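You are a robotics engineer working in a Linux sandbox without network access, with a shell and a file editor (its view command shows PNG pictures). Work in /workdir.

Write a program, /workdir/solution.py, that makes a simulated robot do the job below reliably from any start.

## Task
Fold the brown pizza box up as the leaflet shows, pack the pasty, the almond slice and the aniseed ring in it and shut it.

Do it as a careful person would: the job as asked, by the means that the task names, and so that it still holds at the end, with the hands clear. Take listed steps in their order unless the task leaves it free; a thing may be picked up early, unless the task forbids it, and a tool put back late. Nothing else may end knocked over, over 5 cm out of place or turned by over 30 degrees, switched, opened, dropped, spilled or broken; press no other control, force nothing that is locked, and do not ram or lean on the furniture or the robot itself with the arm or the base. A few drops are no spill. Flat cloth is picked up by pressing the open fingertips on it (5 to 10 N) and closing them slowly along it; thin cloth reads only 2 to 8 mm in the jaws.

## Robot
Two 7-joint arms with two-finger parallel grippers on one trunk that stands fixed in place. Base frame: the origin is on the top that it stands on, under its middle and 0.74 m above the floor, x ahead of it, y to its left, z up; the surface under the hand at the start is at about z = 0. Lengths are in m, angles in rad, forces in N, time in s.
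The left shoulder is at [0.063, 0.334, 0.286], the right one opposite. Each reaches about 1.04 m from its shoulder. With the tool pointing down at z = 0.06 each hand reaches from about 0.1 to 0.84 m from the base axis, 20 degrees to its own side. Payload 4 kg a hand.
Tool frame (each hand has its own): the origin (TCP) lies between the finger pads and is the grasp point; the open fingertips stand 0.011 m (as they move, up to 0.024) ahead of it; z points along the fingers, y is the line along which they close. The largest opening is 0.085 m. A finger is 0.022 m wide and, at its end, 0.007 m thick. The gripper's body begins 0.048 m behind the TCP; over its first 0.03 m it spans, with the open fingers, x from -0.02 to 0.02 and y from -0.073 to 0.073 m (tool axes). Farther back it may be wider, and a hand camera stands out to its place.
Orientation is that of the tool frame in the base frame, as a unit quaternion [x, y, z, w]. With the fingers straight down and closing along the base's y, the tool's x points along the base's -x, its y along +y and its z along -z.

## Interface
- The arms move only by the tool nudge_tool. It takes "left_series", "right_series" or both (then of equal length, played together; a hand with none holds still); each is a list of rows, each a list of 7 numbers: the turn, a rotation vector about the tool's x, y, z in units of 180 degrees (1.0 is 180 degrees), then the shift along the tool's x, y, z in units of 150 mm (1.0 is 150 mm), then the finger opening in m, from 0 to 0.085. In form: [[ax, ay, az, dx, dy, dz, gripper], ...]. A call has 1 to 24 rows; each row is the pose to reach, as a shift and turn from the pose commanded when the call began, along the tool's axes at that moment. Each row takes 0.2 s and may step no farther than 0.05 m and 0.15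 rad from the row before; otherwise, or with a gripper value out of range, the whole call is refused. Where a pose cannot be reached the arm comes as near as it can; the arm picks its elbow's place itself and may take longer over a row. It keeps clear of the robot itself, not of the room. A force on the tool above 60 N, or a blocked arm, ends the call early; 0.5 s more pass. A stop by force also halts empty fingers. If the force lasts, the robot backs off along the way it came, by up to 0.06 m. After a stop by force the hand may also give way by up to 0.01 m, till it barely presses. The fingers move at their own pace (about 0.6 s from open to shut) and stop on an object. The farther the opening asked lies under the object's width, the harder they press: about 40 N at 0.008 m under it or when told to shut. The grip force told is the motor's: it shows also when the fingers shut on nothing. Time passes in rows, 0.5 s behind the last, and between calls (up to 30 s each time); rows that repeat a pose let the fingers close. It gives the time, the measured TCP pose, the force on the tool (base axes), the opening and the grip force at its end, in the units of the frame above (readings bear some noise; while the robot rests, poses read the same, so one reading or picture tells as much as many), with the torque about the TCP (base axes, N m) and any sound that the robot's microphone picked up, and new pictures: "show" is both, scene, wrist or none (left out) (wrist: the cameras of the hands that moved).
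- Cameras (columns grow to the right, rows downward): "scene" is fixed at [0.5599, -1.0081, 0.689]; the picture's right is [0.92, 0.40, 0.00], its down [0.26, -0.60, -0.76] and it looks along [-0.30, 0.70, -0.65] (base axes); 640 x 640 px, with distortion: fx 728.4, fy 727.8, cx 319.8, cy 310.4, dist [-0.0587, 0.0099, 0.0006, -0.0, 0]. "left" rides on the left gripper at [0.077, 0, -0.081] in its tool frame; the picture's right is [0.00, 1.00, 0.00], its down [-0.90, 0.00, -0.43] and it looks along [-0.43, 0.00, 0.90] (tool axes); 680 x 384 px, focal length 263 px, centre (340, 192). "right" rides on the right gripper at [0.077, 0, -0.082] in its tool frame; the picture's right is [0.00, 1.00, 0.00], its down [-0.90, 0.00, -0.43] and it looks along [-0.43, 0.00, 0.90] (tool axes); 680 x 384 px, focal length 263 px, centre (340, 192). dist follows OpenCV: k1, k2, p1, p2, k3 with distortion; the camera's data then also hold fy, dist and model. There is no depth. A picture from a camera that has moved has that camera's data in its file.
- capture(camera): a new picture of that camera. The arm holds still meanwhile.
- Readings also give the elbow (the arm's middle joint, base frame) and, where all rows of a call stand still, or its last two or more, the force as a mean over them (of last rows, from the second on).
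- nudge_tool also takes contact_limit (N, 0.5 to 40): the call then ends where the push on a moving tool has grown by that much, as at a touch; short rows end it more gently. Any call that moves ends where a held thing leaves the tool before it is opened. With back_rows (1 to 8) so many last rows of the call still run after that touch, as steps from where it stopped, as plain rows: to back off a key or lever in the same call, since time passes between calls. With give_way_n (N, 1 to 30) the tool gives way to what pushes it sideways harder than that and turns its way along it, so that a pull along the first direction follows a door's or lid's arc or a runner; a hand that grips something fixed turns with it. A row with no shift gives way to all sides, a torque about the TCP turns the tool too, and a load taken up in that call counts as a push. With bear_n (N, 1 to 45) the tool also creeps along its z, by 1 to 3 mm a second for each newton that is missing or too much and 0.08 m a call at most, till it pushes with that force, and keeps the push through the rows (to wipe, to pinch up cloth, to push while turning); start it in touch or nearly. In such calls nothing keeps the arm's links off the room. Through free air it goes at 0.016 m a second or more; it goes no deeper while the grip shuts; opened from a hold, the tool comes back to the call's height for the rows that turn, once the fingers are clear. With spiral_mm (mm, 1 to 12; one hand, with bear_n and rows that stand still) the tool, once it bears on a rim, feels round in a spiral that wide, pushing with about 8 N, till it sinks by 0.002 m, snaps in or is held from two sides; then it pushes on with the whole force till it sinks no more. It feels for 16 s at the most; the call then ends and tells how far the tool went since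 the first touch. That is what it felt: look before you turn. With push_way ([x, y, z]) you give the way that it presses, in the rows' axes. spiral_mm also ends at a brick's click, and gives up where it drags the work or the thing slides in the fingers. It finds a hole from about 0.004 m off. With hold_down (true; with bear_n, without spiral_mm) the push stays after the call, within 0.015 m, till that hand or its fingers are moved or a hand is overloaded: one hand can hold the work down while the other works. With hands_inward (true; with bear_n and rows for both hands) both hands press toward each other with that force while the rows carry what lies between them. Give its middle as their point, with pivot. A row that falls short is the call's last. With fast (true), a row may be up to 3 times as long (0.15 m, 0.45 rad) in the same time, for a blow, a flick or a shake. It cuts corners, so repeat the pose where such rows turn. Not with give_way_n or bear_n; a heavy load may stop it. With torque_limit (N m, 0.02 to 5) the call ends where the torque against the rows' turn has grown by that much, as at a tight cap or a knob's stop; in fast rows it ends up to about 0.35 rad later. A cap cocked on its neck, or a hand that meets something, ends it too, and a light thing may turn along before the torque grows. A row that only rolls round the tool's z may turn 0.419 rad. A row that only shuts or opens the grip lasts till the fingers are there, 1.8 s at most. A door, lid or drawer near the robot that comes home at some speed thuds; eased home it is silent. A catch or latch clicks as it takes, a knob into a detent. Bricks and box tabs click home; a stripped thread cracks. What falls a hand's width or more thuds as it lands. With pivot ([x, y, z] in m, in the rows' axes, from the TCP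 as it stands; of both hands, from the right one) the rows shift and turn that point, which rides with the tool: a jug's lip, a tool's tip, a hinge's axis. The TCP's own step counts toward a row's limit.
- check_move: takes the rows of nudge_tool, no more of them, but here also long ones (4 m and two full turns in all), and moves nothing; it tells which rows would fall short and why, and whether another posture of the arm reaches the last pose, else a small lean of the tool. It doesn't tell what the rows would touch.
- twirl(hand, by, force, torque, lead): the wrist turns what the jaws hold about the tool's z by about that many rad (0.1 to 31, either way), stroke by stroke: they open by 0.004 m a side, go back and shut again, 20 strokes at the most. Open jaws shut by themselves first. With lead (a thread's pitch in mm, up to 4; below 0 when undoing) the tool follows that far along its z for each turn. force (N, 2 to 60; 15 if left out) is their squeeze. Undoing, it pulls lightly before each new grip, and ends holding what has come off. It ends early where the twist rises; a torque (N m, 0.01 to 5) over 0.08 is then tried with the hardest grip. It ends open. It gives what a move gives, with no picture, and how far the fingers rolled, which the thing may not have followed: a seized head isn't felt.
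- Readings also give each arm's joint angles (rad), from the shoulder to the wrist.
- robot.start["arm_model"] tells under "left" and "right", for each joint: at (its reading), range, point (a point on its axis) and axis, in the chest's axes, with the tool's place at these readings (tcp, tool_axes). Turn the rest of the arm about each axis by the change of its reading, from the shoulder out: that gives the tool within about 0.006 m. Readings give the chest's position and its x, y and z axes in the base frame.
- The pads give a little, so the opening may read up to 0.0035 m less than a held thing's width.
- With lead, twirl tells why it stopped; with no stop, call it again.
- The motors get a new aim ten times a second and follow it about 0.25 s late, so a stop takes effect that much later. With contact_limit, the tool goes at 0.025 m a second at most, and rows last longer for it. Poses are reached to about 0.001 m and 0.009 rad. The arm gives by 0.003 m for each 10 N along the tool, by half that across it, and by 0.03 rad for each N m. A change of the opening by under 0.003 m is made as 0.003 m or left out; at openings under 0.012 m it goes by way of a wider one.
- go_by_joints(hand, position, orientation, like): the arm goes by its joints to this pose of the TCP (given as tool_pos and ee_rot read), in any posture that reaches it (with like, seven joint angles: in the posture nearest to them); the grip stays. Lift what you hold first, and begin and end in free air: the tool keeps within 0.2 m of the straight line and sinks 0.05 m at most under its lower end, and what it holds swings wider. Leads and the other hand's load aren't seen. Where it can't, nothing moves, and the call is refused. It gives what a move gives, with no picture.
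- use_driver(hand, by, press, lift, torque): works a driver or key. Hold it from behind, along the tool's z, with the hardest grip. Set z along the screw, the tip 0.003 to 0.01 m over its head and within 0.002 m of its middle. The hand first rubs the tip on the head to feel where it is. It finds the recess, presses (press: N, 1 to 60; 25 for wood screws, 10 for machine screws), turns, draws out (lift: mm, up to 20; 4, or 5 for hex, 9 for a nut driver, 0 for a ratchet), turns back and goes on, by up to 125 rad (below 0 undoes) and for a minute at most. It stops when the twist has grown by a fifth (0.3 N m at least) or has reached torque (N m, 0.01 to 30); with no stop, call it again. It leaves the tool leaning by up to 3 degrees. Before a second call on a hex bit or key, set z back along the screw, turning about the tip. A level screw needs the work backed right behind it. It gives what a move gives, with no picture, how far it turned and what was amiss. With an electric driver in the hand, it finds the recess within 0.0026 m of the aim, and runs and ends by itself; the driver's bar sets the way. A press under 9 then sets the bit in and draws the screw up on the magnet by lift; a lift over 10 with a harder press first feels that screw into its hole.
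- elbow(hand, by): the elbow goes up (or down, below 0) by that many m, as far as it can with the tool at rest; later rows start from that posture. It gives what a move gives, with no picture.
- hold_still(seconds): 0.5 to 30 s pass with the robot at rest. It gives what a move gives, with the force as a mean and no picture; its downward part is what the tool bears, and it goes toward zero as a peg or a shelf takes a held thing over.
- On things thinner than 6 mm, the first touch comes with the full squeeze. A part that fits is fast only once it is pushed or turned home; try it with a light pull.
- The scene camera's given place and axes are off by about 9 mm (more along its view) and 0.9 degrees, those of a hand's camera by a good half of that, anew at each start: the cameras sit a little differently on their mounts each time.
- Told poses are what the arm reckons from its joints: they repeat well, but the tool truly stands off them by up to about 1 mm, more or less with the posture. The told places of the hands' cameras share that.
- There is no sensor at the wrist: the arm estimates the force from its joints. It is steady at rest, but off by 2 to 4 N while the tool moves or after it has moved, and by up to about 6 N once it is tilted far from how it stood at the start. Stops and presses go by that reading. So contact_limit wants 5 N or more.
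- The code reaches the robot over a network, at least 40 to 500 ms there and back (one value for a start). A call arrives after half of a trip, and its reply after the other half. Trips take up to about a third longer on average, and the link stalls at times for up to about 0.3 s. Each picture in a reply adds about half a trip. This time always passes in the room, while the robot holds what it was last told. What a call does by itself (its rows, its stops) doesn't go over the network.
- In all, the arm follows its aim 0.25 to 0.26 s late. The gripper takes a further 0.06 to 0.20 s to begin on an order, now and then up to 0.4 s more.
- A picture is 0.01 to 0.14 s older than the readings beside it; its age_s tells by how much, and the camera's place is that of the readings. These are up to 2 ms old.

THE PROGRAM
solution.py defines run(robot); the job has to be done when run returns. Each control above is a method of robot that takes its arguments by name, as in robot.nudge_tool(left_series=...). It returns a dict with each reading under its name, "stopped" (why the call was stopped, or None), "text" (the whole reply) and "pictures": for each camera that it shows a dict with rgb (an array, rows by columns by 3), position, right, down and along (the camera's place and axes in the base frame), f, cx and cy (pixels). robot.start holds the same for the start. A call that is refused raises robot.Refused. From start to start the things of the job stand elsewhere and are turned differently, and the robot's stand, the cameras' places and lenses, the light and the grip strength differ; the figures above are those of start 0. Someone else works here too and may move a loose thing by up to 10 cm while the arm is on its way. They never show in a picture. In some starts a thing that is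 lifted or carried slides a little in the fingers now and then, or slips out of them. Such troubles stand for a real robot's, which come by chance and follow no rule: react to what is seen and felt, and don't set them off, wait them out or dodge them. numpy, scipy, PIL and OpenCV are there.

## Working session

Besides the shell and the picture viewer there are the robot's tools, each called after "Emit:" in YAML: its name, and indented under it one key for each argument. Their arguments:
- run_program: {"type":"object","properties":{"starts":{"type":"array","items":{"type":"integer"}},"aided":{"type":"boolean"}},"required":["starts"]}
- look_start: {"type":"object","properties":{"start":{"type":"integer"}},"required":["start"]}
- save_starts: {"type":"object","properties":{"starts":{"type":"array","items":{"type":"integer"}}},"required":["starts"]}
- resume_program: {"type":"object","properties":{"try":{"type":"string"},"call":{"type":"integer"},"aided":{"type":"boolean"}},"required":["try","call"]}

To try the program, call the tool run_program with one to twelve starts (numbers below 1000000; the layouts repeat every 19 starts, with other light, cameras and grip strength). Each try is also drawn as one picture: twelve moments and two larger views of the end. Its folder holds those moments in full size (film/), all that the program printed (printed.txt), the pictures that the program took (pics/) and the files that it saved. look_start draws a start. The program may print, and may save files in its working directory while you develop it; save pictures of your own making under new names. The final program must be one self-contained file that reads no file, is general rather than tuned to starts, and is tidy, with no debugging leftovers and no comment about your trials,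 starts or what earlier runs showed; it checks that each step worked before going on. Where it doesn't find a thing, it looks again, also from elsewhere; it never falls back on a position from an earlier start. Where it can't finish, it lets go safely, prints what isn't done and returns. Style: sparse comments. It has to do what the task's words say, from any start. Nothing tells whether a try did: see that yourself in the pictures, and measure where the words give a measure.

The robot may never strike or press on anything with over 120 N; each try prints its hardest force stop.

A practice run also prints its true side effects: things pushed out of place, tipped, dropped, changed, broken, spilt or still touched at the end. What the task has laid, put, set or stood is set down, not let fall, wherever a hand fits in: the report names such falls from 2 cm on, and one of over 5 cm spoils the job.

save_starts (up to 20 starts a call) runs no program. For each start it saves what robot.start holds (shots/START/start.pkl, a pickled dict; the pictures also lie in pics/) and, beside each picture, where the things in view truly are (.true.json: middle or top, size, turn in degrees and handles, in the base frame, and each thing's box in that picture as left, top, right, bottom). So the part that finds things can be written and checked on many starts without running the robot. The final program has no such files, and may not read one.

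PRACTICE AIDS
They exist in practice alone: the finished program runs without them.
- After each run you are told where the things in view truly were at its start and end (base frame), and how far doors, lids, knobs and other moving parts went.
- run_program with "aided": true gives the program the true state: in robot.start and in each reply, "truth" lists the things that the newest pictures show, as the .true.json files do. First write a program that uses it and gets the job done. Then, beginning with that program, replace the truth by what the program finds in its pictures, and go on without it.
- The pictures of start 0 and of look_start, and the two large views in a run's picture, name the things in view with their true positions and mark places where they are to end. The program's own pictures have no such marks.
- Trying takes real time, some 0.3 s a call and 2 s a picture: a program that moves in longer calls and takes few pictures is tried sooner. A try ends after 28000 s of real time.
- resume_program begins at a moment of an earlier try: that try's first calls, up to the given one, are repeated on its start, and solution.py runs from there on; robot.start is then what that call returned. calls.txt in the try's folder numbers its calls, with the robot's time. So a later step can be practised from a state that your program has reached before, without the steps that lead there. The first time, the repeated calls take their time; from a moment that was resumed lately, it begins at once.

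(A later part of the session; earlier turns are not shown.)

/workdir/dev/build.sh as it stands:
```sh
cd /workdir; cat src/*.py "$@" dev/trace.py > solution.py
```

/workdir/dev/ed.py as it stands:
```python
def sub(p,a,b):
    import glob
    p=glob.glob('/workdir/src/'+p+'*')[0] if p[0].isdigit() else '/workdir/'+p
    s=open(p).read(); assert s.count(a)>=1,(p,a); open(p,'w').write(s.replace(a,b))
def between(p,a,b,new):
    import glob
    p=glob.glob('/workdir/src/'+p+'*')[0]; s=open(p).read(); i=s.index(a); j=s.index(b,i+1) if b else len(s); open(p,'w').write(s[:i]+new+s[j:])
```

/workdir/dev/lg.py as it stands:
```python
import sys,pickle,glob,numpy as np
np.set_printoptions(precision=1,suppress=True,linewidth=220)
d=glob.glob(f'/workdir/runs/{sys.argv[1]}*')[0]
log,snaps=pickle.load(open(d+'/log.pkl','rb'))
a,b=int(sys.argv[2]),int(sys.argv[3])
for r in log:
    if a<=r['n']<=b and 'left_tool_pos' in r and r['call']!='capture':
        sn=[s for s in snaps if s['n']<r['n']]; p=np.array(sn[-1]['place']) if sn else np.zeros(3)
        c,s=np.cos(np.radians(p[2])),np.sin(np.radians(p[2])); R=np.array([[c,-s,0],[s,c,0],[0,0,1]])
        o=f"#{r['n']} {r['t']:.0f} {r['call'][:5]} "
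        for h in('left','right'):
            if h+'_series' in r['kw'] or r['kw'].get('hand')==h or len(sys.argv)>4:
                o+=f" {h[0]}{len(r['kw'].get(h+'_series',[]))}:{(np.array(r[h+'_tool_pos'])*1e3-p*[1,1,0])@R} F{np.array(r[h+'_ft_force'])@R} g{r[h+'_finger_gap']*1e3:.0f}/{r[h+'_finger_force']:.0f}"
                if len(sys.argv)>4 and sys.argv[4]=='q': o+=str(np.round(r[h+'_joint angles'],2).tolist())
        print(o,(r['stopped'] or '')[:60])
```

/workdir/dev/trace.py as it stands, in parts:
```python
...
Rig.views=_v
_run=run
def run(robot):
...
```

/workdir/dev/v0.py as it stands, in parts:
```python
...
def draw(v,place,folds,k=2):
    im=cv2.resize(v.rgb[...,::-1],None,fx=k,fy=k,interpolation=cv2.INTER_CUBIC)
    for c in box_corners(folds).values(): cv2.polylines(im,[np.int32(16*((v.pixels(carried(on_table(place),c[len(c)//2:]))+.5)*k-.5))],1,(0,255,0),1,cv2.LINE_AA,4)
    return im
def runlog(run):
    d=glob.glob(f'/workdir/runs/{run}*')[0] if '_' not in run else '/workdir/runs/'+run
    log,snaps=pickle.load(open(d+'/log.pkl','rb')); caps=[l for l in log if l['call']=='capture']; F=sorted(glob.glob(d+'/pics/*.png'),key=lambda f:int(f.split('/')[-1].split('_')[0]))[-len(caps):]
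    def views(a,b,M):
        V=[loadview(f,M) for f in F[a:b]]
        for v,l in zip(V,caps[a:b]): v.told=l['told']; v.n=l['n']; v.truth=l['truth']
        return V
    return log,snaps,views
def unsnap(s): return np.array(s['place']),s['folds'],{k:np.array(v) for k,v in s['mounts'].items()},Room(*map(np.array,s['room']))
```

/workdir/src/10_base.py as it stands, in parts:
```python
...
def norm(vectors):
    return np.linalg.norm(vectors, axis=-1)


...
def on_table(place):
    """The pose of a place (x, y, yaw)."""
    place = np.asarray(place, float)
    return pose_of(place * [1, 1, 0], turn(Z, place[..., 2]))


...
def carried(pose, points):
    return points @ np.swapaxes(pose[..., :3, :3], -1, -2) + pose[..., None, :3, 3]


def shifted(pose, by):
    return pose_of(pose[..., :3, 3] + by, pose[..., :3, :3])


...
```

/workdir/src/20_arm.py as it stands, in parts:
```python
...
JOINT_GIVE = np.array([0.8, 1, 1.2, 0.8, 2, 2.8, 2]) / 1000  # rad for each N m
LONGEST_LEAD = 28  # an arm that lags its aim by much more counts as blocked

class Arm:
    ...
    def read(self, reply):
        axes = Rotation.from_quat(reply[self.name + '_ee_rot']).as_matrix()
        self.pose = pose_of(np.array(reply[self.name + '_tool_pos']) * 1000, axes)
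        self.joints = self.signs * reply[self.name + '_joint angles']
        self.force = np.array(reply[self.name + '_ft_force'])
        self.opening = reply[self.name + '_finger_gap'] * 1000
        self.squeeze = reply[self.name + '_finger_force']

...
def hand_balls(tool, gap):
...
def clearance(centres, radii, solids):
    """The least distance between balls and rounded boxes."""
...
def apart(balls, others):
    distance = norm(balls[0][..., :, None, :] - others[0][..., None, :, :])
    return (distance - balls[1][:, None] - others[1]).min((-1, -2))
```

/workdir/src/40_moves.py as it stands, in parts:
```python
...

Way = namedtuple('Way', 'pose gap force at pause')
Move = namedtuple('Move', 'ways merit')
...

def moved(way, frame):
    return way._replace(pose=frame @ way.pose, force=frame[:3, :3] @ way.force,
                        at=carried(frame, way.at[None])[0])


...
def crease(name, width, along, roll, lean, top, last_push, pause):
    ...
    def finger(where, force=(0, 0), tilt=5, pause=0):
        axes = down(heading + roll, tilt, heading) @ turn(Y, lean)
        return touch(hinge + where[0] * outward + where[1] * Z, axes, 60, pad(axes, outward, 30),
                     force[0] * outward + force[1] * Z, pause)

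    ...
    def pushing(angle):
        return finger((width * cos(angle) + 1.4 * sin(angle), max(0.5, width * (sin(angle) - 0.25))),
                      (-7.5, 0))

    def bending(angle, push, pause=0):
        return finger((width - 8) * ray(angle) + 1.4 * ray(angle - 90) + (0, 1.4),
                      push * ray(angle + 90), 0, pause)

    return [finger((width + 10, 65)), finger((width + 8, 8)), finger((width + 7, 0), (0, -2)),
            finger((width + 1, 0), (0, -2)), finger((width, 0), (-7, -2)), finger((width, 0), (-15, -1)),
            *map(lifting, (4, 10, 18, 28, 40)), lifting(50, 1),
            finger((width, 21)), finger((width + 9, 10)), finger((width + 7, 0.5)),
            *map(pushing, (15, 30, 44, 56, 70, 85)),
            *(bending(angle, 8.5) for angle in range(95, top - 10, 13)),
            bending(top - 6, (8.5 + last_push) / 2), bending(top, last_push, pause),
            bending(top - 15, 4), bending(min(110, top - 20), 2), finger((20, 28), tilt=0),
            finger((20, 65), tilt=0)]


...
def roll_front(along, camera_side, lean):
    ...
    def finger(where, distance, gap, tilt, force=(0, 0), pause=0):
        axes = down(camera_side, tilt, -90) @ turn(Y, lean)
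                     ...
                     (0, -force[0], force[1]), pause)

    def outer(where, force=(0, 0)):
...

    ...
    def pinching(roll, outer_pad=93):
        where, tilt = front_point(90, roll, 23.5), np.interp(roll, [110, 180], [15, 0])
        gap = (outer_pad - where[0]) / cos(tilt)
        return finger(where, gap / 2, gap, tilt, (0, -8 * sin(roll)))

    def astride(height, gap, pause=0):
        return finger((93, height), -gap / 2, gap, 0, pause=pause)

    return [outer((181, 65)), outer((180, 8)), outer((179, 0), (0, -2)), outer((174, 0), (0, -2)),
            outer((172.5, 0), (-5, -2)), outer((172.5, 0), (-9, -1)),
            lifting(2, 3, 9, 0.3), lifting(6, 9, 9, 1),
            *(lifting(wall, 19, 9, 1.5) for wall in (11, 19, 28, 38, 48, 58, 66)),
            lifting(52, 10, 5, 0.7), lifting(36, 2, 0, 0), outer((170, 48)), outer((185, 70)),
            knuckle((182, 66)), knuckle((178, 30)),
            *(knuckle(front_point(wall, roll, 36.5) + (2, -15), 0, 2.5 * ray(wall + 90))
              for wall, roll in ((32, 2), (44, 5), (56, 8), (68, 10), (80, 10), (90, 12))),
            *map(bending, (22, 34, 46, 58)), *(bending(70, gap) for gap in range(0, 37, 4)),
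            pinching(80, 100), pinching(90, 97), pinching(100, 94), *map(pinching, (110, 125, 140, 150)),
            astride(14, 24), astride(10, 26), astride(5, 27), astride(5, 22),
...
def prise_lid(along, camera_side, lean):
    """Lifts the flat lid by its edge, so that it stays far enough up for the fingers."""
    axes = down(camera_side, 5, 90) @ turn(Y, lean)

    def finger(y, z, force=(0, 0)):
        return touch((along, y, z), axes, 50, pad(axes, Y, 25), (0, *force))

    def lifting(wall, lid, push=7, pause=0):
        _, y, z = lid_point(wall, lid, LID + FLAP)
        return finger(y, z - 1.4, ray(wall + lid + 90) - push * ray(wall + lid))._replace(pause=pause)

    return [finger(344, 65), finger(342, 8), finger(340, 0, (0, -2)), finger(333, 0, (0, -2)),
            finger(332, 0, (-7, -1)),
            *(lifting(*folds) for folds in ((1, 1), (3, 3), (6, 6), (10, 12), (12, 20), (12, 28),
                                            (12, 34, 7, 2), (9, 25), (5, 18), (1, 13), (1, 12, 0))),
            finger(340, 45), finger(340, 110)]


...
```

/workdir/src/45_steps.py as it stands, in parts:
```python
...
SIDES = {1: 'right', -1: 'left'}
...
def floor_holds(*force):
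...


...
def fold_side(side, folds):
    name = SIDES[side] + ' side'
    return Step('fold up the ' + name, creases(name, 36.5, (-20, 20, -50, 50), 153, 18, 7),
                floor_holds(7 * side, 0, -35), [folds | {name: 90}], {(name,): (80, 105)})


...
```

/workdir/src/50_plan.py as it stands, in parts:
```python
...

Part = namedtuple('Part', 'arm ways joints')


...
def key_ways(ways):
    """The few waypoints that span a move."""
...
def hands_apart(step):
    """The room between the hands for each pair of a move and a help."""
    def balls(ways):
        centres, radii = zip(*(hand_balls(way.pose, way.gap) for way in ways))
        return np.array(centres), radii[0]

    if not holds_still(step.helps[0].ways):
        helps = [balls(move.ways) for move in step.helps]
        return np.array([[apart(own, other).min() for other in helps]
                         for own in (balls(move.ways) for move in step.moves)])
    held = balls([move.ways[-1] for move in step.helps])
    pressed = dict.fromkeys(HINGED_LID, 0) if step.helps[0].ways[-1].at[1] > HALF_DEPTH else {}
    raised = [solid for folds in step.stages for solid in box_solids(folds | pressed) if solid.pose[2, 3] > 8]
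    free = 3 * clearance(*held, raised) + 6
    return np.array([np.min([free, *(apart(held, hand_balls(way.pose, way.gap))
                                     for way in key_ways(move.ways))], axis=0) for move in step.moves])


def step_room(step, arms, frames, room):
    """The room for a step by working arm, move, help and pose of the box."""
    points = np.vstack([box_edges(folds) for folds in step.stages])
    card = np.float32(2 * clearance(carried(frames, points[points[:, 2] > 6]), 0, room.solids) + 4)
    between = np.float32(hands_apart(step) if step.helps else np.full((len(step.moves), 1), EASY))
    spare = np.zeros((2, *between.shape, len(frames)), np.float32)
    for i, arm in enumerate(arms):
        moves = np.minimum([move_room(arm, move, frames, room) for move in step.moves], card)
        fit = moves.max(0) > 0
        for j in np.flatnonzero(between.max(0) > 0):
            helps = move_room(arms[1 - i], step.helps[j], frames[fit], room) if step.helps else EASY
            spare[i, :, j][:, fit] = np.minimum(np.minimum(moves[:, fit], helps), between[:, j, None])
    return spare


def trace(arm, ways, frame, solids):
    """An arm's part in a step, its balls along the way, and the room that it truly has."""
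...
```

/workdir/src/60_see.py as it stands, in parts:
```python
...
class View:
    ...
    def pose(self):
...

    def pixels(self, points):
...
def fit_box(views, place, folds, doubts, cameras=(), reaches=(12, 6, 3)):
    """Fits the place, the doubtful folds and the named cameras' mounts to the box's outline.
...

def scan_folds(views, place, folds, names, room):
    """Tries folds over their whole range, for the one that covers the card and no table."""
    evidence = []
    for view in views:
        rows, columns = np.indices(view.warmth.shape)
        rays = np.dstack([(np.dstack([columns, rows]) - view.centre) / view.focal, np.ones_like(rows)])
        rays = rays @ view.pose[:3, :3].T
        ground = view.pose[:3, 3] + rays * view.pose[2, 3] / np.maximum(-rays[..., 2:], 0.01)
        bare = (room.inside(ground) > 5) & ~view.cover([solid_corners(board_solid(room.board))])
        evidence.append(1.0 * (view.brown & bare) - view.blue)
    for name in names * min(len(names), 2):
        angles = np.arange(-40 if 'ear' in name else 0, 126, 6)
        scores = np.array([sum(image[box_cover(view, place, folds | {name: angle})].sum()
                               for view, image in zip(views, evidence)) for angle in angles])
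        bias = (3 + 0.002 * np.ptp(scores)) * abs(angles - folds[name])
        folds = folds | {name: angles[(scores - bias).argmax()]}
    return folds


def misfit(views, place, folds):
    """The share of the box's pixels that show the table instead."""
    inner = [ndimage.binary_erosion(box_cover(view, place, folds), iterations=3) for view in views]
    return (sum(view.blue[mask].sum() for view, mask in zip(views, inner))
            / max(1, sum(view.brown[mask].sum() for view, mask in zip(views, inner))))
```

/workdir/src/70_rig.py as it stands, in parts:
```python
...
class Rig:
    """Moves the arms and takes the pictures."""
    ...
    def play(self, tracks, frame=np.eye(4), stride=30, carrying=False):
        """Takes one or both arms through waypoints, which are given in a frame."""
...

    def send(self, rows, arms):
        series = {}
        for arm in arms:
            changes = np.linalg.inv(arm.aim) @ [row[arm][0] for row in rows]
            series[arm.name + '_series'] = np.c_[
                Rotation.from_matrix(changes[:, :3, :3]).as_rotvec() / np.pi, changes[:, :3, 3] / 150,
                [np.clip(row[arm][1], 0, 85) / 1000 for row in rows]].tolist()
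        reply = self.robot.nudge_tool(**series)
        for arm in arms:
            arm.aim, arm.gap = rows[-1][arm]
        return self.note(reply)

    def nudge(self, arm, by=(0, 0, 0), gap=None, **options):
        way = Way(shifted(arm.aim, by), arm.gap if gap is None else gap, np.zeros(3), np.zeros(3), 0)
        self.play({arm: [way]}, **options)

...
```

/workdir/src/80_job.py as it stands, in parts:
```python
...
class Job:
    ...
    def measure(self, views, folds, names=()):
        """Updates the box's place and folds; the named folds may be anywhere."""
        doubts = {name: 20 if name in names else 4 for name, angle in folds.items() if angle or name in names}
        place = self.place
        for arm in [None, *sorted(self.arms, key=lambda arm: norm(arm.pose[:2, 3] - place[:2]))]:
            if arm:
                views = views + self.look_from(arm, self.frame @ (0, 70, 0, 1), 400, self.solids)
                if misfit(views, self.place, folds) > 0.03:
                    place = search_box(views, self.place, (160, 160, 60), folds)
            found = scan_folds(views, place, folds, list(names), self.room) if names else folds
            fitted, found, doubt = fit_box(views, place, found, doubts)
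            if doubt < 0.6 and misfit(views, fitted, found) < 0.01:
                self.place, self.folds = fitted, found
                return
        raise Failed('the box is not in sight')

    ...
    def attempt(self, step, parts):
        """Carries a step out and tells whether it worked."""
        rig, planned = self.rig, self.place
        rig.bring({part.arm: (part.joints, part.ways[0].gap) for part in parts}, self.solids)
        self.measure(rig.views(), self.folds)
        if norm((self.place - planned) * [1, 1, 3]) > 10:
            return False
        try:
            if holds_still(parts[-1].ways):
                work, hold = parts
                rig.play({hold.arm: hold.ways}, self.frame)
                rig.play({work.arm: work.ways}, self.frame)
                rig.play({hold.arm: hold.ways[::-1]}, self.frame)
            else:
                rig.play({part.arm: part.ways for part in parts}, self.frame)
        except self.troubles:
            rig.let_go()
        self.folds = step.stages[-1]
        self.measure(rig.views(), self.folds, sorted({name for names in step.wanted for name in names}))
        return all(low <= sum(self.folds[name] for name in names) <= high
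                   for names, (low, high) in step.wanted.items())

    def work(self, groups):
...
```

Emit:
run_program:
  starts: [1]
  aided: true

```text
start 1: the program ran to its end; ended at 182 s after 72 calls; force stops 0; side effects: none; picture: runs/038_start1/film.png
truly, at the start (base frame, m): brown pizza box middle [0.345, -0.419, 0.002], turned 17.0 degrees; pasty middle [0.609, -0.513, 0.023], turned 137.0 degrees; brown pizza box inside top [0.344, -0.417, 0.003], turned 17.0 degrees; almond slice middle [0.553, -0.574, 0.023], turned 137.0 degrees; aniseed ring middle [0.495, -0.637, 0.022], turned 137.0 degrees; brown pizza box inner wall middle [0.391, -0.567, 0.002], turned to 0.0 degrees (shut 90.0, open 0.0); baking board middle [0.553, -0.574, 0.006], turned 137.0 degrees; brown pizza box wall top middle [0.384, -0.546, 0.002], turned to 0.0 degrees (shut 90.0, open 0.0); brown pizza box right front ear middle [0.478, -0.494, 0.002], turned to 0.0 degrees (shut 90.0, open 0.0); brown pizza box front wall middle [0.377, -0.525, 0.002], turned to -0.0 degrees (shut 90.0, open 0.0); brown pizza box lid flap middle [0.251, -0.116, 0.002], turned to 0.0 degrees (shut 90.0, open 0.0); brown pizza box right lid wing middle [0.372, -0.181, 0.002], turned to 0.0 degrees (shut 90.0, open 0.0); brown pizza box leaflet middle [0.563, -0.186, 0.133], turned -50.0 degrees; brown pizza box left front ear middle [0.277, -0.557, 0.002], turned to 0.0 degrees (shut 90.0, open 0.0); brown pizza box right side middle [0.446, -0.387, 0.002], turned to 0.0 degrees (shut 90.0, open 0.0); brown pizza box lid middle [0.28, -0.212, 0.002], turned to 0.0 degrees (shut 90.0, open 0.0)
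truly, at the end (base frame, m): brown pizza box middle [0.337, -0.421, 0.002], turned 13.0 degrees; pasty middle [0.609, -0.513, 0.023], turned 137.0 degrees; brown pizza box inside top [0.336, -0.419, 0.003], turned 13.0 degrees; almond slice middle [0.553, -0.574, 0.023], turned 137.0 degrees; aniseed ring middle [0.495, -0.637, 0.022], turned 137.0 degrees; brown pizza box front wall middle [0.361, -0.529, 0.002], turned to 0.4 degrees (shut 90.0, open 0.0); brown pizza box wall top middle [0.366, -0.551, 0.002], turned to -0.0 degrees (shut 90.0, open 0.0); brown pizza box inner wall middle [0.371, -0.572, 0.002], turned to -0.0 degrees (shut 90.0, open 0.0); brown pizza box left front ear middle [0.258, -0.553, 0.002], turned to -0.0 degrees (shut 90.0, open 0.0); brown pizza box left side middle [0.234, -0.444, 0.002], turned to 0.1 degrees (shut 90.0, open 0.0); brown pizza box right front ear middle [0.464, -0.507, 0.002], turned to -0.0 degrees (shut 90.0, open 0.0); brown pizza box right side middle [0.44, -0.398, 0.002], turned to 2.2 degrees (shut 90.0, open 0.0); brown pizza box lid flap middle [0.267, -0.111, 0.002], turned to 0.0 degrees (shut 90.0, open 0.0); brown pizza box back wall middle [0.313, -0.313, 0.002], turned to 0.2 degrees (shut 90.0, open 0.0); brown pizza box left back ear middle [0.21, -0.337, 0.002], turned to 0.2 degrees (shut 90.0, open 0.0); baking board middle [0.553, -0.574, 0.006], turned 137.0 degrees
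truly, parts that move: brown pizza box inner wall turns from 90 (shut) to 0 (open) degrees: 0 at the start, 0 to 0 on the way, -0 at the end; brown pizza box wall top turns from 90 (shut) to 0 (open) degrees: 0 at the start, 0 to 0 on the way, -0 at the end; brown pizza box right front ear turns from 90 (shut) to 0 (open) degrees: 0 at the start, 0 to 0 on the way, -0 at the end; brown pizza box front wall turns from 90 (shut) to 0 (open) degrees: -0 at the start, -0 to 0.4 on the way, 0.4 at the end; brown pizza box lid flap turns from 90 (shut) to 0 (open) degrees: 0 at the start, 0 to 0 on the way, 0 at the end; brown pizza box right lid wing turns from 90 (shut) to 0 (open) degrees: 0 at the start, 0 to 0 on the way, 0 at the end; brown pizza box left front ear turns from 90 (shut) to 0 (open) degrees: 0 at the start, 0 to 0 on the way, -0 at the end; brown pizza box right side turns from 90 (shut) to 0 (open) degrees: 0 at the start, 0 to 2.2 on the way, 2.2 at the end
Stopped: could not fold up the right side. Not done: fold the box, pack the pasty, pack the almond slice, pack the aniseed ring, shut the box.
```

```bash
cd /workdir; cat runs/038*/trace.txt runs/038*/printed.txt
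```

```text
#23 73s SURVEY [ 344.7 -418.3   17.2] err[ 0.2  0.2 -0.1]  board [ 550.4 -573.2  -42.8] leaflet [ 559.  -181.8  -51. ] [-5.7  0.8  4.6  0.2  0.3 -0.1] [ 3.7 -1.3 -1.8  0.4 -0.4  0.1] [-7.8  1.9 -6.9  0.7 -0.   0.3]
#23 73s STEP fold up the right side r:at[133. -50.] tilt5@-0 cam-90 l:at[ 0. 50.] tilt38@90 cam-90
#39 111s     False [ 343.3 -418.5   15.8] err[1.  0.2 0. ] rs=62(1)
#39 111s STEP fold up the right side r:at[133. -50.] tilt5@-0 cam-90 l:at[ 0. 50.] tilt38@90 cam-90
#53 140s     False [ 340.7 -418.7   14.3] err[ 1.   0.8 -0. ] rs=61(2)
#53 140s STEP fold up the right side r:at[133. -50.] tilt5@-0 cam-90 l:at[ 0. 50.] tilt38@90 cam-90
#67 169s     False [ 337.9 -420.3   12.7] err[1.1 0.4 0. ] rs=62(2)
Stopped: could not fold up the right side. Not done: fold the box, pack the pasty, pack the almond slice, pack the aniseed ring, shut the box.
```

```bash
cd /workdir; python dev/lg.py 038 28 37 a; cat > dev/ms.py <<'E'
# replay a measure call: ms.py RUN N  (first measure snapshot at or after call N)
exec(open('/workdir/dev/v0.py').read())
log,snaps,rv=runlog(sys.argv[1]); i=[i for i,s in enumerate(snaps) if s['tag']=='measure' and s['n']>=int(sys.argv[2])][0]; s=snaps[i]
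place,folds,M,room=unsnap(s); e=snaps[i+1] if i+1<len(snaps) else s
views=rv(s['pics']-s['views'],e['pics'],M)
print(s['names'],[v.f[-13:] for v in views],{k:round(v) for k,v in e['folds'].items() if v},{k:t['now'] for k,t in s['true'][1].items() if abs(t.get('now',0))>1})
ims=[draw(v,np.array(e['place']),e['folds'],1) for v in views]
out=[]
for v,im in zip(views,ims):
    if v.camera=='scene':
        c=v.pixels(carried(on_table(place),np.array([[0,60,30.]])))[0]; im=draw(v,np.array(e['place']),e['folds'],2); im=cv2.getRectSubPix(im,(680,384),tuple(2*c))
    out.append(im)
if len(out)%2: out.append(out[0]*0)
cv2.imwrite('/tmp/o.png',np.vstack([np.hstack(out[i:i+2]) for i in range(0,len(out),2)]))
E
OMP_NUM_THREADS=1 python dev/ms.py 038 38
```

```text
#31 91 nudge  l7:[-0.2 55.3 28.2] F[-6.4 -0.3 23.6] g0/31 r0:[104.2 -49.7  87.1] F[ 0.9 -0.6 -0.6] g60/0 
#32 97 nudge  l0:[-1.6 55.3 28.1] F[-7.1  2.8 26.5] g0/31 r24:[ 79.8 -49.5  36.9] F[-0.3 -0.  -0.1] g60/0 
#33 102 nudge  l0:[-1.5 55.2 28.1] F[-7.   2.3 26. ] g0/31 r24:[ 23.7 -48.2  26. ] F[ 0.2 -0.7  1. ] g60/0 
#34 108 nudge  l0:[-1.4 55.2 28.1] F[-7.   2.3 25.8] g0/31 r24:[ 77.  -50.   65.5] F[ 0.1 -1.4 -0.2] g60/0 
#35 108 nudge  l0:[-1.4 55.2 28.1] F[-6.9  2.1 25.9] g0/31 r1:[ 76.6 -49.9  84.8] F[ 0.1  0.1 -0.9] g60/0 
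#36 111 nudge  l7:[-0.3 55.9 91.5] F[-0.2 -0.  -0.5] g0/31 r0:[ 76.8 -49.8  84. ] F[ 0.1  0.3 -1. ] g60/0 
['right side'] ['/050_left.png', '051_right.png', '052_scene.png'] {'right side': 62} {}
```

View /tmp/o.png

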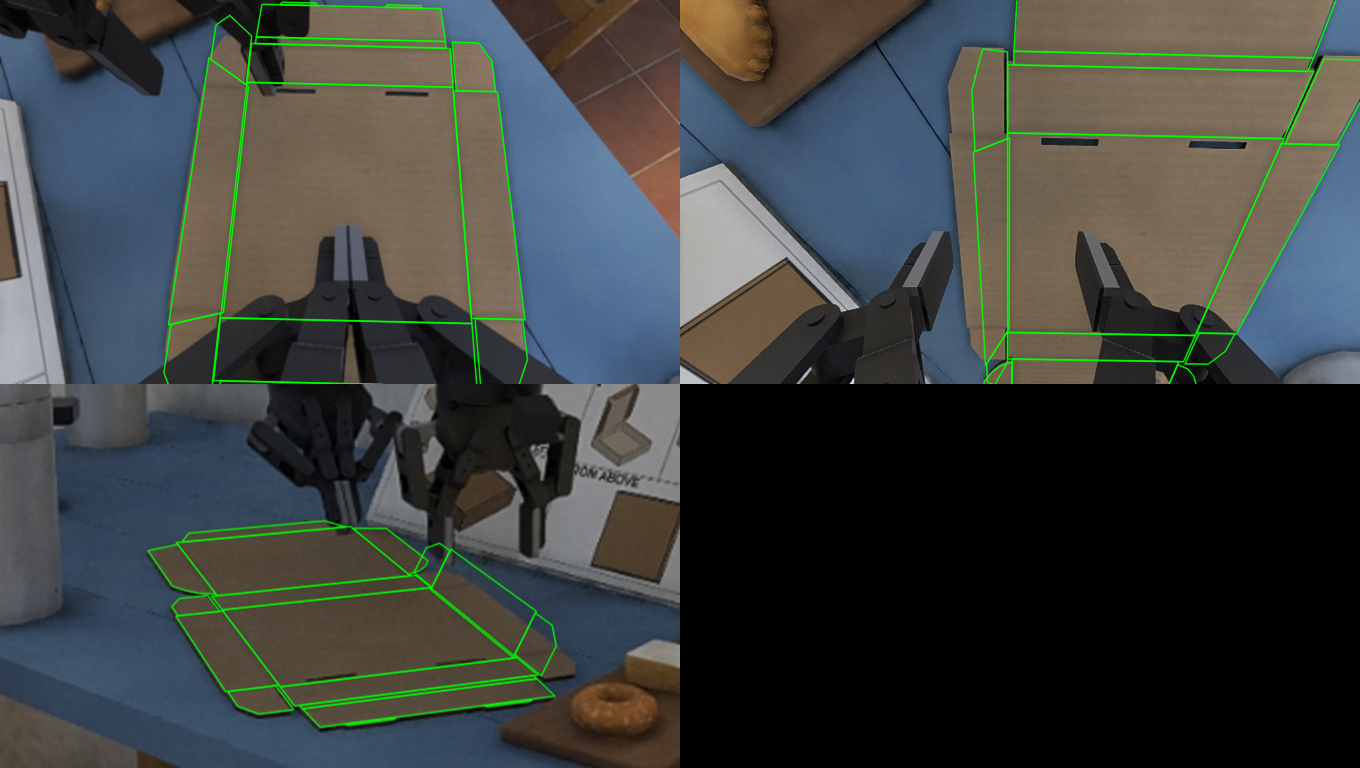

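```bash
cd /workdir; cat > /tmp/a.py <<'E'
src=open('/workdir/dev/v0.py').read()
exec(src)
s=open('src/60_see.py').read(); s=s[s.index('def scan_folds'):s.index('def misfit')].replace("        bias =","        print(name,(scores-scores.max()).astype(int))\n        bias =");exec(s)
log,snaps,rv=runlog('038'); s=[s for s in snaps if s['tag']=='measure' and s['n']>=38][0]
place,folds,M,room=unsnap(s); views=rv(s['pics']-s['views'],s['pics'],M)
for V in ([views[0]],[views[1]],[views[2]],views): scan_folds(V,place,s['guess'],s['names'],room)
p,f,d=fit_box(views,place,s['guess'],{}); print(p-place); scan_folds(views,p,s['guess'],s['names'],room)
print(room.table)
E
OMP_NUM_THREADS=1 python /tmp/a.py
```

```text
right side [   -96  -1006  -1813  -2444  -2874  -3071  -3132  -2971  -2566  -1868   -932      0   -158  -1265  -2808  -4564  -6464  -8429 -10383 -11882 -11914]
right side [ -1182  -1620  -1809  -1873  -1810  -1562  -1067   -445      0   -474  -1671  -3124  -4741  -6534  -8438 -10465 -12127 -12177 -12228 -12281 -12354]
right side [   0 -146 -268 -395 -481 -550 -581 -621 -614 -615 -588 -549 -501 -441 -364 -281 -171  -65  -33  -90 -222]
right side [     0  -1494  -2612  -3434  -3887  -3905  -3502  -2759  -1902  -1679  -1913  -2395  -4122  -6962 -10332 -14032 -17484 -19393 -21366 -22975 -23212]
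[-2.48  0.09 -1.4 ]
right side [     0  -1305  -2358  -3089  -3536  -3488  -3526  -3922  -4336  -4712  -5019  -6221  -8946 -12193 -15818 -19590 -22519 -24447 -26412 -27918 -28117]
[[ 920.64 -316.45]
 [ 296.64  331.55]
 [ 104.64  511.55]
 [-135.36  289.55]
 [-381.36   31.55]
 [-375.36   13.55]
 [-123.36 -298.45]
 [ 440.64 -868.45]
 [ 854.64 -454.45]
 [ 902.64 -376.45]]
```

```bash
cd /workdir; python - <<'E'
exec(open('dev/ed.py').read())
sub('20',"LONGEST_LEAD = 28","LONGEST_LEAD = 31")
sub('40',"Way = namedtuple('Way', 'pose gap force at pause')","Way = namedtuple('Way', 'pose gap force at pause feels', defaults=[np.zeros(3), np.zeros(3), 0, False])")
sub('70',", np.zeros(3), np.zeros(3), 0)",")")
sub('40',"def moved(",'''def felt(way):
    """The waypoints that follow are shifted to where this touch truly is."""
    return way._replace(feels=True)


def moved(''')
sub('40',"""finger((width + 7, 0), (0, -2)),
            finger((width + 1, 0), (0, -2)), finger((width, 0), (-7, -2)), finger((width, 0), (-15, -1)),
""","""felt(finger((width + 7, 0), (0, -7))),
            finger((width + 6, 0), (0, -1)), finger((width + 1, 0), (0, -1)), finger((width, 0), (-7, -1)),
            *[felt(finger((width, 0), (-15, 0)))] * 2,
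""")
sub('40',"""outer((179, 0), (0, -2)), outer((174, 0), (0, -2)),
            outer((172.5, 0), (-5, -2)), outer((172.5, 0), (-9, -1)),
""","""felt(outer((179, 0), (0, -7))), outer((178, 0), (0, -1)),
            outer((174, 0), (0, -1)), outer((172.5, 0), (-5, -1)), felt(outer((172.5, 0), (-9, 0))),
""")
sub('40',"""finger(340, 0, (0, -2)), finger(333, 0, (0, -2)),
            finger(332, 0, (-7, -1)),
""","""felt(finger(340, 0, (0, -7))), finger(339, 0, (0, -1)),
            finger(333, 0, (0, -1)), felt(finger(331.7, 0, (-7, 0))),
""")
sub('45',"(-20, 20, -50, 50)","(0, -25, 25, -50, 50)")
sub('70',"    def send(",'''    def feel_through(self, arm, ways, frame):
        while ways:
            count = next((i + 1 for i, way in enumerate(ways) if way.feels), len(ways))
            self.play({arm: ways[:count]}, frame)
            way, ways = moved(ways[count - 1], frame), ways[count:]
            if way.feels:
                along = way.force / norm(way.force)
                farther = (arm.pose @ np.linalg.inv(way.pose) @ [*way.at, 1])[:3] - way.at
                frame = shifted(frame, np.clip(farther @ along, -5, 5) * along)

    def send(''')
sub('80',"rig.play({work.arm: work.ways}, self.frame)","rig.feel_through(work.arm, work.ways, self.frame)")
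between('50',"    free = 3 *","\n\ndef step_room",'''    free = 3 * clearance(*held, raised) + 6
    pivots = np.array([move.ways[-1].at for move in step.helps])
    twists = [np.max([abs(np.cross(way.at - pivots, way.force)[:, 2]) for way in move.ways], 0) for move in step.moves]
    return np.array([np.min([free, (GRIP_ON_TABLE - twist) / 20,
                             *(apart(held, hand_balls(way.pose, way.gap)) for way in key_ways(move.ways))], 0)
                     for move, twist in zip(step.moves, twists)])
''')
sub('50',"Part = namedtuple('Part', 'arm ways joints')","Part = namedtuple('Part', 'arm ways joints')\nGRIP_ON_TABLE = 1300  # N mm; a greater twist turns the held box")
sub('60',"(3 + 0.002 * np.ptp(scores))","(2 + 0.0003 * np.ptp(scores))")
sub('80',"""            found = scan_folds(views, place, folds, list(names), self.room) if names else folds
            fitted, found, doubt = fit_box(views, place, found, doubts)
""","""            fitted, found, doubt = fit_box(views, place, folds, doubts)
            if names:
                found = scan_folds(views, fitted, folds, list(names), self.room)
                fitted, found, doubt = fit_box(views, fitted, found, doubts)
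""")
sub('45',"""floor_holds(7 * side, 0, -35), [folds | {name: 90}], {(name,): (80, 105)})""","""floor_holds(7 * side, 0, -35), [folds | {name: 90} | ears], {(name,): (80, 105)})""")
sub('45',"""    name = SIDES[side] + ' side'
""","""    name, ears = SIDES[side] + ' side', {f'{SIDES[side]} {end} ear': -35 for end in ('front', 'back')}
""")
sub('dev/trace.py',"_run=run",'''_ft=Rig.play
def _p(r,tracks,frame=np.eye(4),**k):
    _ft(r,tracks,frame,**k)
    for arm,w in tracks.items():
        if w[-1].feels:
            way=moved(w[-1],frame); al=way.force/norm(way.force); r.robot.lines[-1]+=f" [{((arm.pose@np.linalg.inv(way.pose)@[*way.at,1])[:3]-way.at)@al:.1f} {-arm.force@al:.0f}N]"
Rig.play=_p
_run=run''')
E
sh dev/build.sh; python -c "import solution"
```

```text
(no output)
```

Emit:
run_program:
  starts: [1]
  aided: true

```text
start 1: the program ran to its end; ended at 336 s after 140 calls; force stops 0; side effects: none; picture: runs/039_start1/film.png
truly, at the start (base frame, m): brown pizza box middle [0.345, -0.419, 0.002], turned 17.0 degrees; pasty middle [0.609, -0.513, 0.023], turned 137.0 degrees; brown pizza box inside top [0.344, -0.417, 0.003], turned 17.0 degrees; almond slice middle [0.553, -0.574, 0.023], turned 137.0 degrees; aniseed ring middle [0.495, -0.637, 0.022], turned 137.0 degrees; brown pizza box inner wall middle [0.391, -0.567, 0.002], turned to 0.0 degrees (shut 90.0, open 0.0); baking board middle [0.553, -0.574, 0.006], turned 137.0 degrees; brown pizza box wall top middle [0.384, -0.546, 0.002], turned to 0.0 degrees (shut 90.0, open 0.0); brown pizza box right front ear middle [0.478, -0.494, 0.002], turned to 0.0 degrees (shut 90.0, open 0.0); brown pizza box front wall middle [0.377, -0.525, 0.002], turned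 to -0.0 degrees (shut 90.0, open 0.0); brown pizza box lid flap middle [0.251, -0.116, 0.002], turned to 0.0 degrees (shut 90.0, open 0.0); brown pizza box right lid wing middle [0.372, -0.181, 0.002], turned to 0.0 degrees (shut 90.0, open 0.0); brown pizza box leaflet middle [0.563, -0.186, 0.133], turned -50.0 degrees; brown pizza box left front ear middle [0.277, -0.557, 0.002], turned to 0.0 degrees (shut 90.0, open 0.0); brown pizza box right side middle [0.446, -0.387, 0.002], turned to 0.0 degrees (shut 90.0, open 0.0); brown pizza box lid middle [0.28, -0.212, 0.002], turned to 0.0 degrees (shut 90.0, open 0.0)
truly, at the end (base frame, m): brown pizza box middle [0.314, -0.524, 0.002], turned -36.0 degrees; pasty middle [0.609, -0.513, 0.023], turned 137.0 degrees; brown pizza box inside top [0.315, -0.523, 0.003], turned -36.0 degrees; almond slice middle [0.553, -0.574, 0.023], turned 137.0 degrees; aniseed ring middle [0.495, -0.637, 0.022], turned 137.0 degrees; brown pizza box inner wall middle [0.25, -0.614, 0.043], turned to 48.4 degrees (shut 90.0, open 0.0); brown pizza box right side middle [0.385, -0.574, 0.021], turned to 90.2 degrees (shut 90.0, open 0.0); brown pizza box right back ear middle [0.419, -0.489, 0.021], turned to 86.4 degrees (shut 90.0, open 0.0); brown pizza box left side middle [0.241, -0.472, 0.021], turned to 79.7 degrees (shut 90.0, open 0.0); brown pizza box left back ear middle [0.313, -0.393, 0.023], turned to 35.8 degrees (shut 90.0, open 0.0); brown pizza box right front ear middle [0.313, -0.634, 0.02], turned to 85.0 degrees (shut 90.0, open 0.0); brown pizza box left front ear middle [0.207, -0.559, 0.024], turned to 82.8 degrees (shut 90.0, open 0.0); brown pizza box wall top middle [0.242, -0.625, 0.026], turned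 to 52.4 degrees (shut 90.0, open 0.0); brown pizza box back wall middle [0.379, -0.434, 0.002], turned to -0.8 degrees (shut 90.0, open 0.0); brown pizza box front wall middle [0.252, -0.612, 0.012], turned to 33.8 degrees (shut 90.0, open 0.0); brown pizza box lid middle [0.439, -0.349, 0.015], turned to 9.6 degrees (shut 90.0, open 0.0)
truly, parts that move: brown pizza box inner wall turns from 90 (shut) to 0 (open) degrees: 0 at the start, 0 to 88.1 on the way, 48.4 at the end; brown pizza box wall top turns from 90 (shut) to 0 (open) degrees: 0 at the start, 0 to 97.5 on the way, 52.4 at the end; brown pizza box right front ear turns from 90 (shut) to 0 (open) degrees: 0 at the start, -61 to 144.7 on the way, 85 at the end; brown pizza box front wall turns from 90 (shut) to 0 (open) degrees: -0 at the start, -0 to 91.1 on the way, 33.8 at the end; brown pizza box lid flap turns from 90 (shut) to 0 (open) degrees: 0 at the start, 0 to 7 on the way, 1.3 at the end; brown pizza box right lid wing turns from 90 (shut) to 0 (open) degrees: 0 at the start, 0 to 0.2 on the way, 0.2 at the end; brown pizza box left front ear turns from 90 (shut) to 0 (open) degrees: 0 at the start, -37.7 to 142.8 on the way, 82.8 at the end; brown pizza box right side turns from 90 (shut) to 0 (open) degrees: 0 at the start, 0 to 155.4 on the way, 90.2 at the end
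Stopped: stopped (right hand): the held thing left the tool; the commanded pose is now the measured one. Not done: fold the box, pack the pasty, pack the almond slice, pack the aniseed ring, shut the box.
```

```bash
cd /workdir; cat runs/039*/trace.txt
```

```text
#23 72s SURVEY [ 344.7 -418.5   17.2] err[ 0.2  0.  -0.1]  board [ 550.  -574.2  -42.9] leaflet [ 558.7 -182.   -50.9] [-5.1  0.9  4.6  0.2  0.2 -0.1] [ 3.9 -0.9 -1.8  0.4 -0.4  0. ] [-7.2  1.9 -7.1  0.7 -0.1  0.3]
#23 72s STEP fold up the right side r:at[133.   0.] tilt13@-68 cam-91 l:at[-12.  43.] tilt38@120 cam-150 [0.2 6N] [1.3 14N] [0.2 14N]
#42 112s     True [ 344.1 -419.6   16.8] err[ 0.6 -0.6  0. ] rs=93(91) rfe=-33 rbe=-33
#42 112s SLIDE [ 344.1 -404.6   22.8] 2
#52 156s     [ 344.8 -404.1   22.6] err[ 0.8 -0.6  0. ] rs=91 rfe=-32(-34) rbe=-33
#52 156s STEP fold up the left side r:at[-133.  -25.] tilt13@-112 cam-89 l:at[22. 25.] tilt38@30 cam30 [0.1 8N] [0.8 10N] [0.2 11N]
#69 193s     True [ 342.6 -405.3   22.5] err[-1.9 -1.8 -0.3] rs=89 rfe=-35 rbe=-36(-34) ls=94(88) lfe=-21(-20) lbe=-20
#69 193s STEP turn in the right back ear l:at[138. 118.] tilt12@135 cam1 r:at[ -0. -50.] tilt20@-90 cam-90
#83 219s     True [ 344.3 -403.3   22.8] err[-0.2  0.2 -0.1] rs=90(88) rfe=-31(-34) rbe=89(87) ls=90(88) lfe=-18 lbe=-22
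#83 219s STEP turn in the left back ear l:at[-143.  118.] tilt25@45 cam-3 r:at[ -0. -50.] tilt20@-90 cam-90
#95 242s     True [ 344.2 -403.1   22.9] err[-0.3  0.4  0.1] rs=90(88) rfe=-31(-34) rbe=89 ls=85 lfe=-19 lbe=90(83)
#95 242s STEP turn in the right front ear r:at[ 136. -118.] tilt0@-180 cam-90 l:at[13. 43.] tilt20@60 cam-30
#107 265s     True [ 345.  -405.    22.9] err[ 0.5 -1.5  0.1] rs=88(86) rfe=83 rbe=86 ls=86(84) lfe=-18 lbe=90(83)
#107 265s STEP turn in the left front ear r:at[-136. -118.] tilt0@-180 cam-90 l:at[13. 43.] tilt20@60 cam-30
#119 287s     True [ 345.2 -404.4   22.7] err[ 0.7 -1.4 -0.4] rs=89(86) rfe=85 rbe=85(87) ls=87(84) lfe=91(83) lbe=90(83)
#119 287s STEP roll in the front wall r:at[   0. -181.] tilt15@-90 cam0 l:at[13. 43.] tilt20@60 cam-30 [0.0 8N] [2.0 7N]
#135 322s   look left 400
#137 331s   ! heard: thud stopped (right hand): the held thing left the tool; the commanded pose is now the measured one
#137 331s   EXC in look_from Failed('stopped (right hand): the held thing left the tool; the commanded pose is now the measured one')
#137 331s   EXC in measure Failed('stopped (right hand): the held thing left the tool; the commanded pose is now the measured one')
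#137 331s   EXC in attempt Failed('stopped (right hand): the held thing left the tool; the commanded pose is now the measured one')
```

```bash
cd /workdir; python dev/lg.py 039 57 66;  python dev/lg.py 039 124 137; cat dev/e13.py | head -30; grep -n "def front" -A32 dev/e12.py
```

```text
#59 171 nudge  l7:[26.5 27.4 28.3] F[ 5.2  2.2 29. ] g0/30 
#60 173 nudge  r4:[-102.5  -17.3   23.1] F[-0.6  0.1  8.4] g60/2 
#61 174 nudge  r4:[-94.3 -17.8  23.8] F[-10.   -0.5   2. ] g62/6 
#62 175 nudge  r1:[-94.2 -17.8  23.8] F[-11.5  -0.3   1.8] g62/6 
#63 181 nudge  r24:[-37.1 -17.9  43.1] F[-4.7 -0.1  3.5] g61/3 
#64 186 nudge  r24:[-30.9 -17.3  36.2] F[-6.   0.1 13.6] g62/6 
#65 191 nudge  r18:[-75.9 -18.3  86. ] F[ 0.6 -1.1  0. ] g60/0 
#66 193 nudge  l7:[27.  28.1 90.1] F[ 2.  1. -3.] g0/31 
#126 301 nudge  l7:[13.5 44.2 25.4] F[ 1.4  4.5 28.5] g0/31 
#127 302 nudge  r4:[  -0.5 -158.7   23.7] F[-0.5 -1.5  7.5] g46/1 
#128 304 nudge  r4:[  -0.2 -150.1   24.1] F[ 0.5 -7.2  1. ] g46/4 
#129 309 nudge  r24:[ -0.4 -89.7  87.6] F[-0.8 -5.7  0.6] g0/33 
#130 315 nudge  r24:[  0.6 -79.9  32.5] F[ 0.5 -1.3  8.1] g24/8 
#131 320 nudge  r17:[ -1.4 -78.9  80.6] F[  1.4   4.9 -18.2] g35/15 
#132 322 nudge  l7:[13.5 45.3 90.3] F[-0.4  0.7 -0.7] g0/31 
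#136 329 go_by  r0:[-52.6 -96.4 370.2] F[ 0.1  0.4 -3.1] g33/12 
#137 331 go_by  l0:[-19.3  72.3 158.8] F[-1.9  0.2 -6.1] g0/31 stopped (right hand): the held thing left the tool; the comm
def run(robot):
    b=Bot(robot); look(b); b.setbox()
    def go(*w): b.path({'right':list(w)}); rel(b); print('   grip',b.last['right_finger_force'])
    O=lambda z,g,gc=None,t=0: b.pose((0,-93+g/2,z),rot(X,t)@down(0),g/1e3)[:2]+((g if gc is None else gc)/1e3,)
    go(O(14,24),O(10,26),O(5,27))
    go(O(5,22),O(5,20,16))
    go(O(5,17,0),O(5,17,0)); b.wait(3); rel(b)
    for z in (7,9,11): go(O(z,b.last['right_finger_gap']*1e3-2,0))
    go(O(5,b.last['right_finger_gap']*1e3,0)); look(b,'right')
    go(*[O(6,12,30)]*3)
    go(b.pose((0,-88,90),down(0),0.06)); look(b,'right','scene')
14:def front(b):
15-    def P(wz,F=(0,0),t=5,g=45):
16-        RR=rot(X,t)@down(0); at=(0,-wz[0],wz[1])
17-        return load(b,'right',b.pose(at,RR,g/1e3,(0,-np.sign(RR[1,1])*g/2)),(0,-F[0],F[1]),at)
18-    def Q(wz,back,g,F=(0,0),t=15):
19-        RR=rot(X,t)@down(0); at=(0,-wz[0],wz[1])
20-        return load(b,'right',b.pose(at,RR,g/1e3,(0,np.sign(RR[1,1])*(g/2+back))),(0,-F[0],F[1]),at)
21-    def go(*w): b.path({'right':list(w)}); rel(b)
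22-    A=lambda a,k,F,T: P(pt(a,k,36)+[0,0.2],-F*e2(a)+T*e2(a+90))
23-    go(P((183,70)),P((180,8)),P((179,0),(0,-2)),P((174,0),(0,-2)),P((172.5,0),(-5,-2)),P((172.5,0),(-9,-1)))
24-    go(A(2,3,9,0.3),A(6,9,9,1),*[A(a,19,9,1.5) for a in (11,19,28,38,48,58,66)])
25-    go(A(52,10,5,0.7),A(36,2,0,0),P((170,48)),P((230,50)))
26-    go(*[Q((185,45),7,0)]*3,Q((180,26),7,0))
27-    go(*[Q(pt(a,k,36.5)+[2,-15],7,0,2.5*e2(a+90)) for a,k in ((32,2),(44,5),(56,8),(68,10),(80,10),(90,12))])
28-    D=lambda k,g=0: Q(pt(92,k,np.interp(k,[20,70],[22,29])),7,g,6*e2(182+k))
29-    go(D(22),D(34),D(46))
30-    go(D(58),D(70))
31-    go(*[D(70,g) for g in (4,8,12,16,20,24,28,32,36)]); look(b,'right')
32-    def K(k,w=93):
33-        p=pt(90,k,np.interp(k,[90,150],[23,24])); t=np.interp(k,[110,180],[15,0])
34-        return Q(p,0,(w-p[0])/c(t),(0,-8*sn(k)),t)
35-    go(K(80,100),K(90,97),K(100,94),K(110))
36-    go(K(125),K(140)); look(b,'right')
37-    go(K(150),K(160))
38-    go(K(170),K(180)); look(b,'right')
39-    go(*[b.pose((0,-88.1,15),down(0),0.003)]*2); look(b,'right')
40-    go(*[b.pose((0,-88.1,15),down(0),0.03)]*3)
41-    go(b.pose((0,-88,90),down(0),0.06)); look(b,'right','scene')
42-def run(robot):
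43-    b=Bot(robot); look(b); b.setbox()
44-    over(b,-1,-40,155); over(b,1,-20,155)
45-    ear(b,'right',1,-1,down(-90),138); ear(b,'right',-1,-1,down(-90),138)
46-    b.path({'right':[b.pose((0,-170,80),down(0),0.06)]}); look(b); b.setbox()
```

```bash
cd /workdir; OMP_NUM_THREADS=1 python dev/ms.py 039 133
```

```text
['front wall', 'inner wall', 'rim'] ['/158_left.png', '159_right.png', '160_scene.png'] {'front wall': 90, 'rim': 95, 'inner wall': 80, 'right side': 89, 'right front ear': 85, 'right back ear': 85, 'left side': 87, 'left front ear': 91, 'left back ear': 90} {'inner wall': 86.4, 'rim': 46.0, 'right front ear': 88.9, 'front wall': 78.3, 'left front ear': 88.5, 'right side': 90.7, 'left side': 89.2, 'lid': 4.7, 'right back ear': 87.2, 'back wall': 4.6, 'left back ear': 83.0}
```

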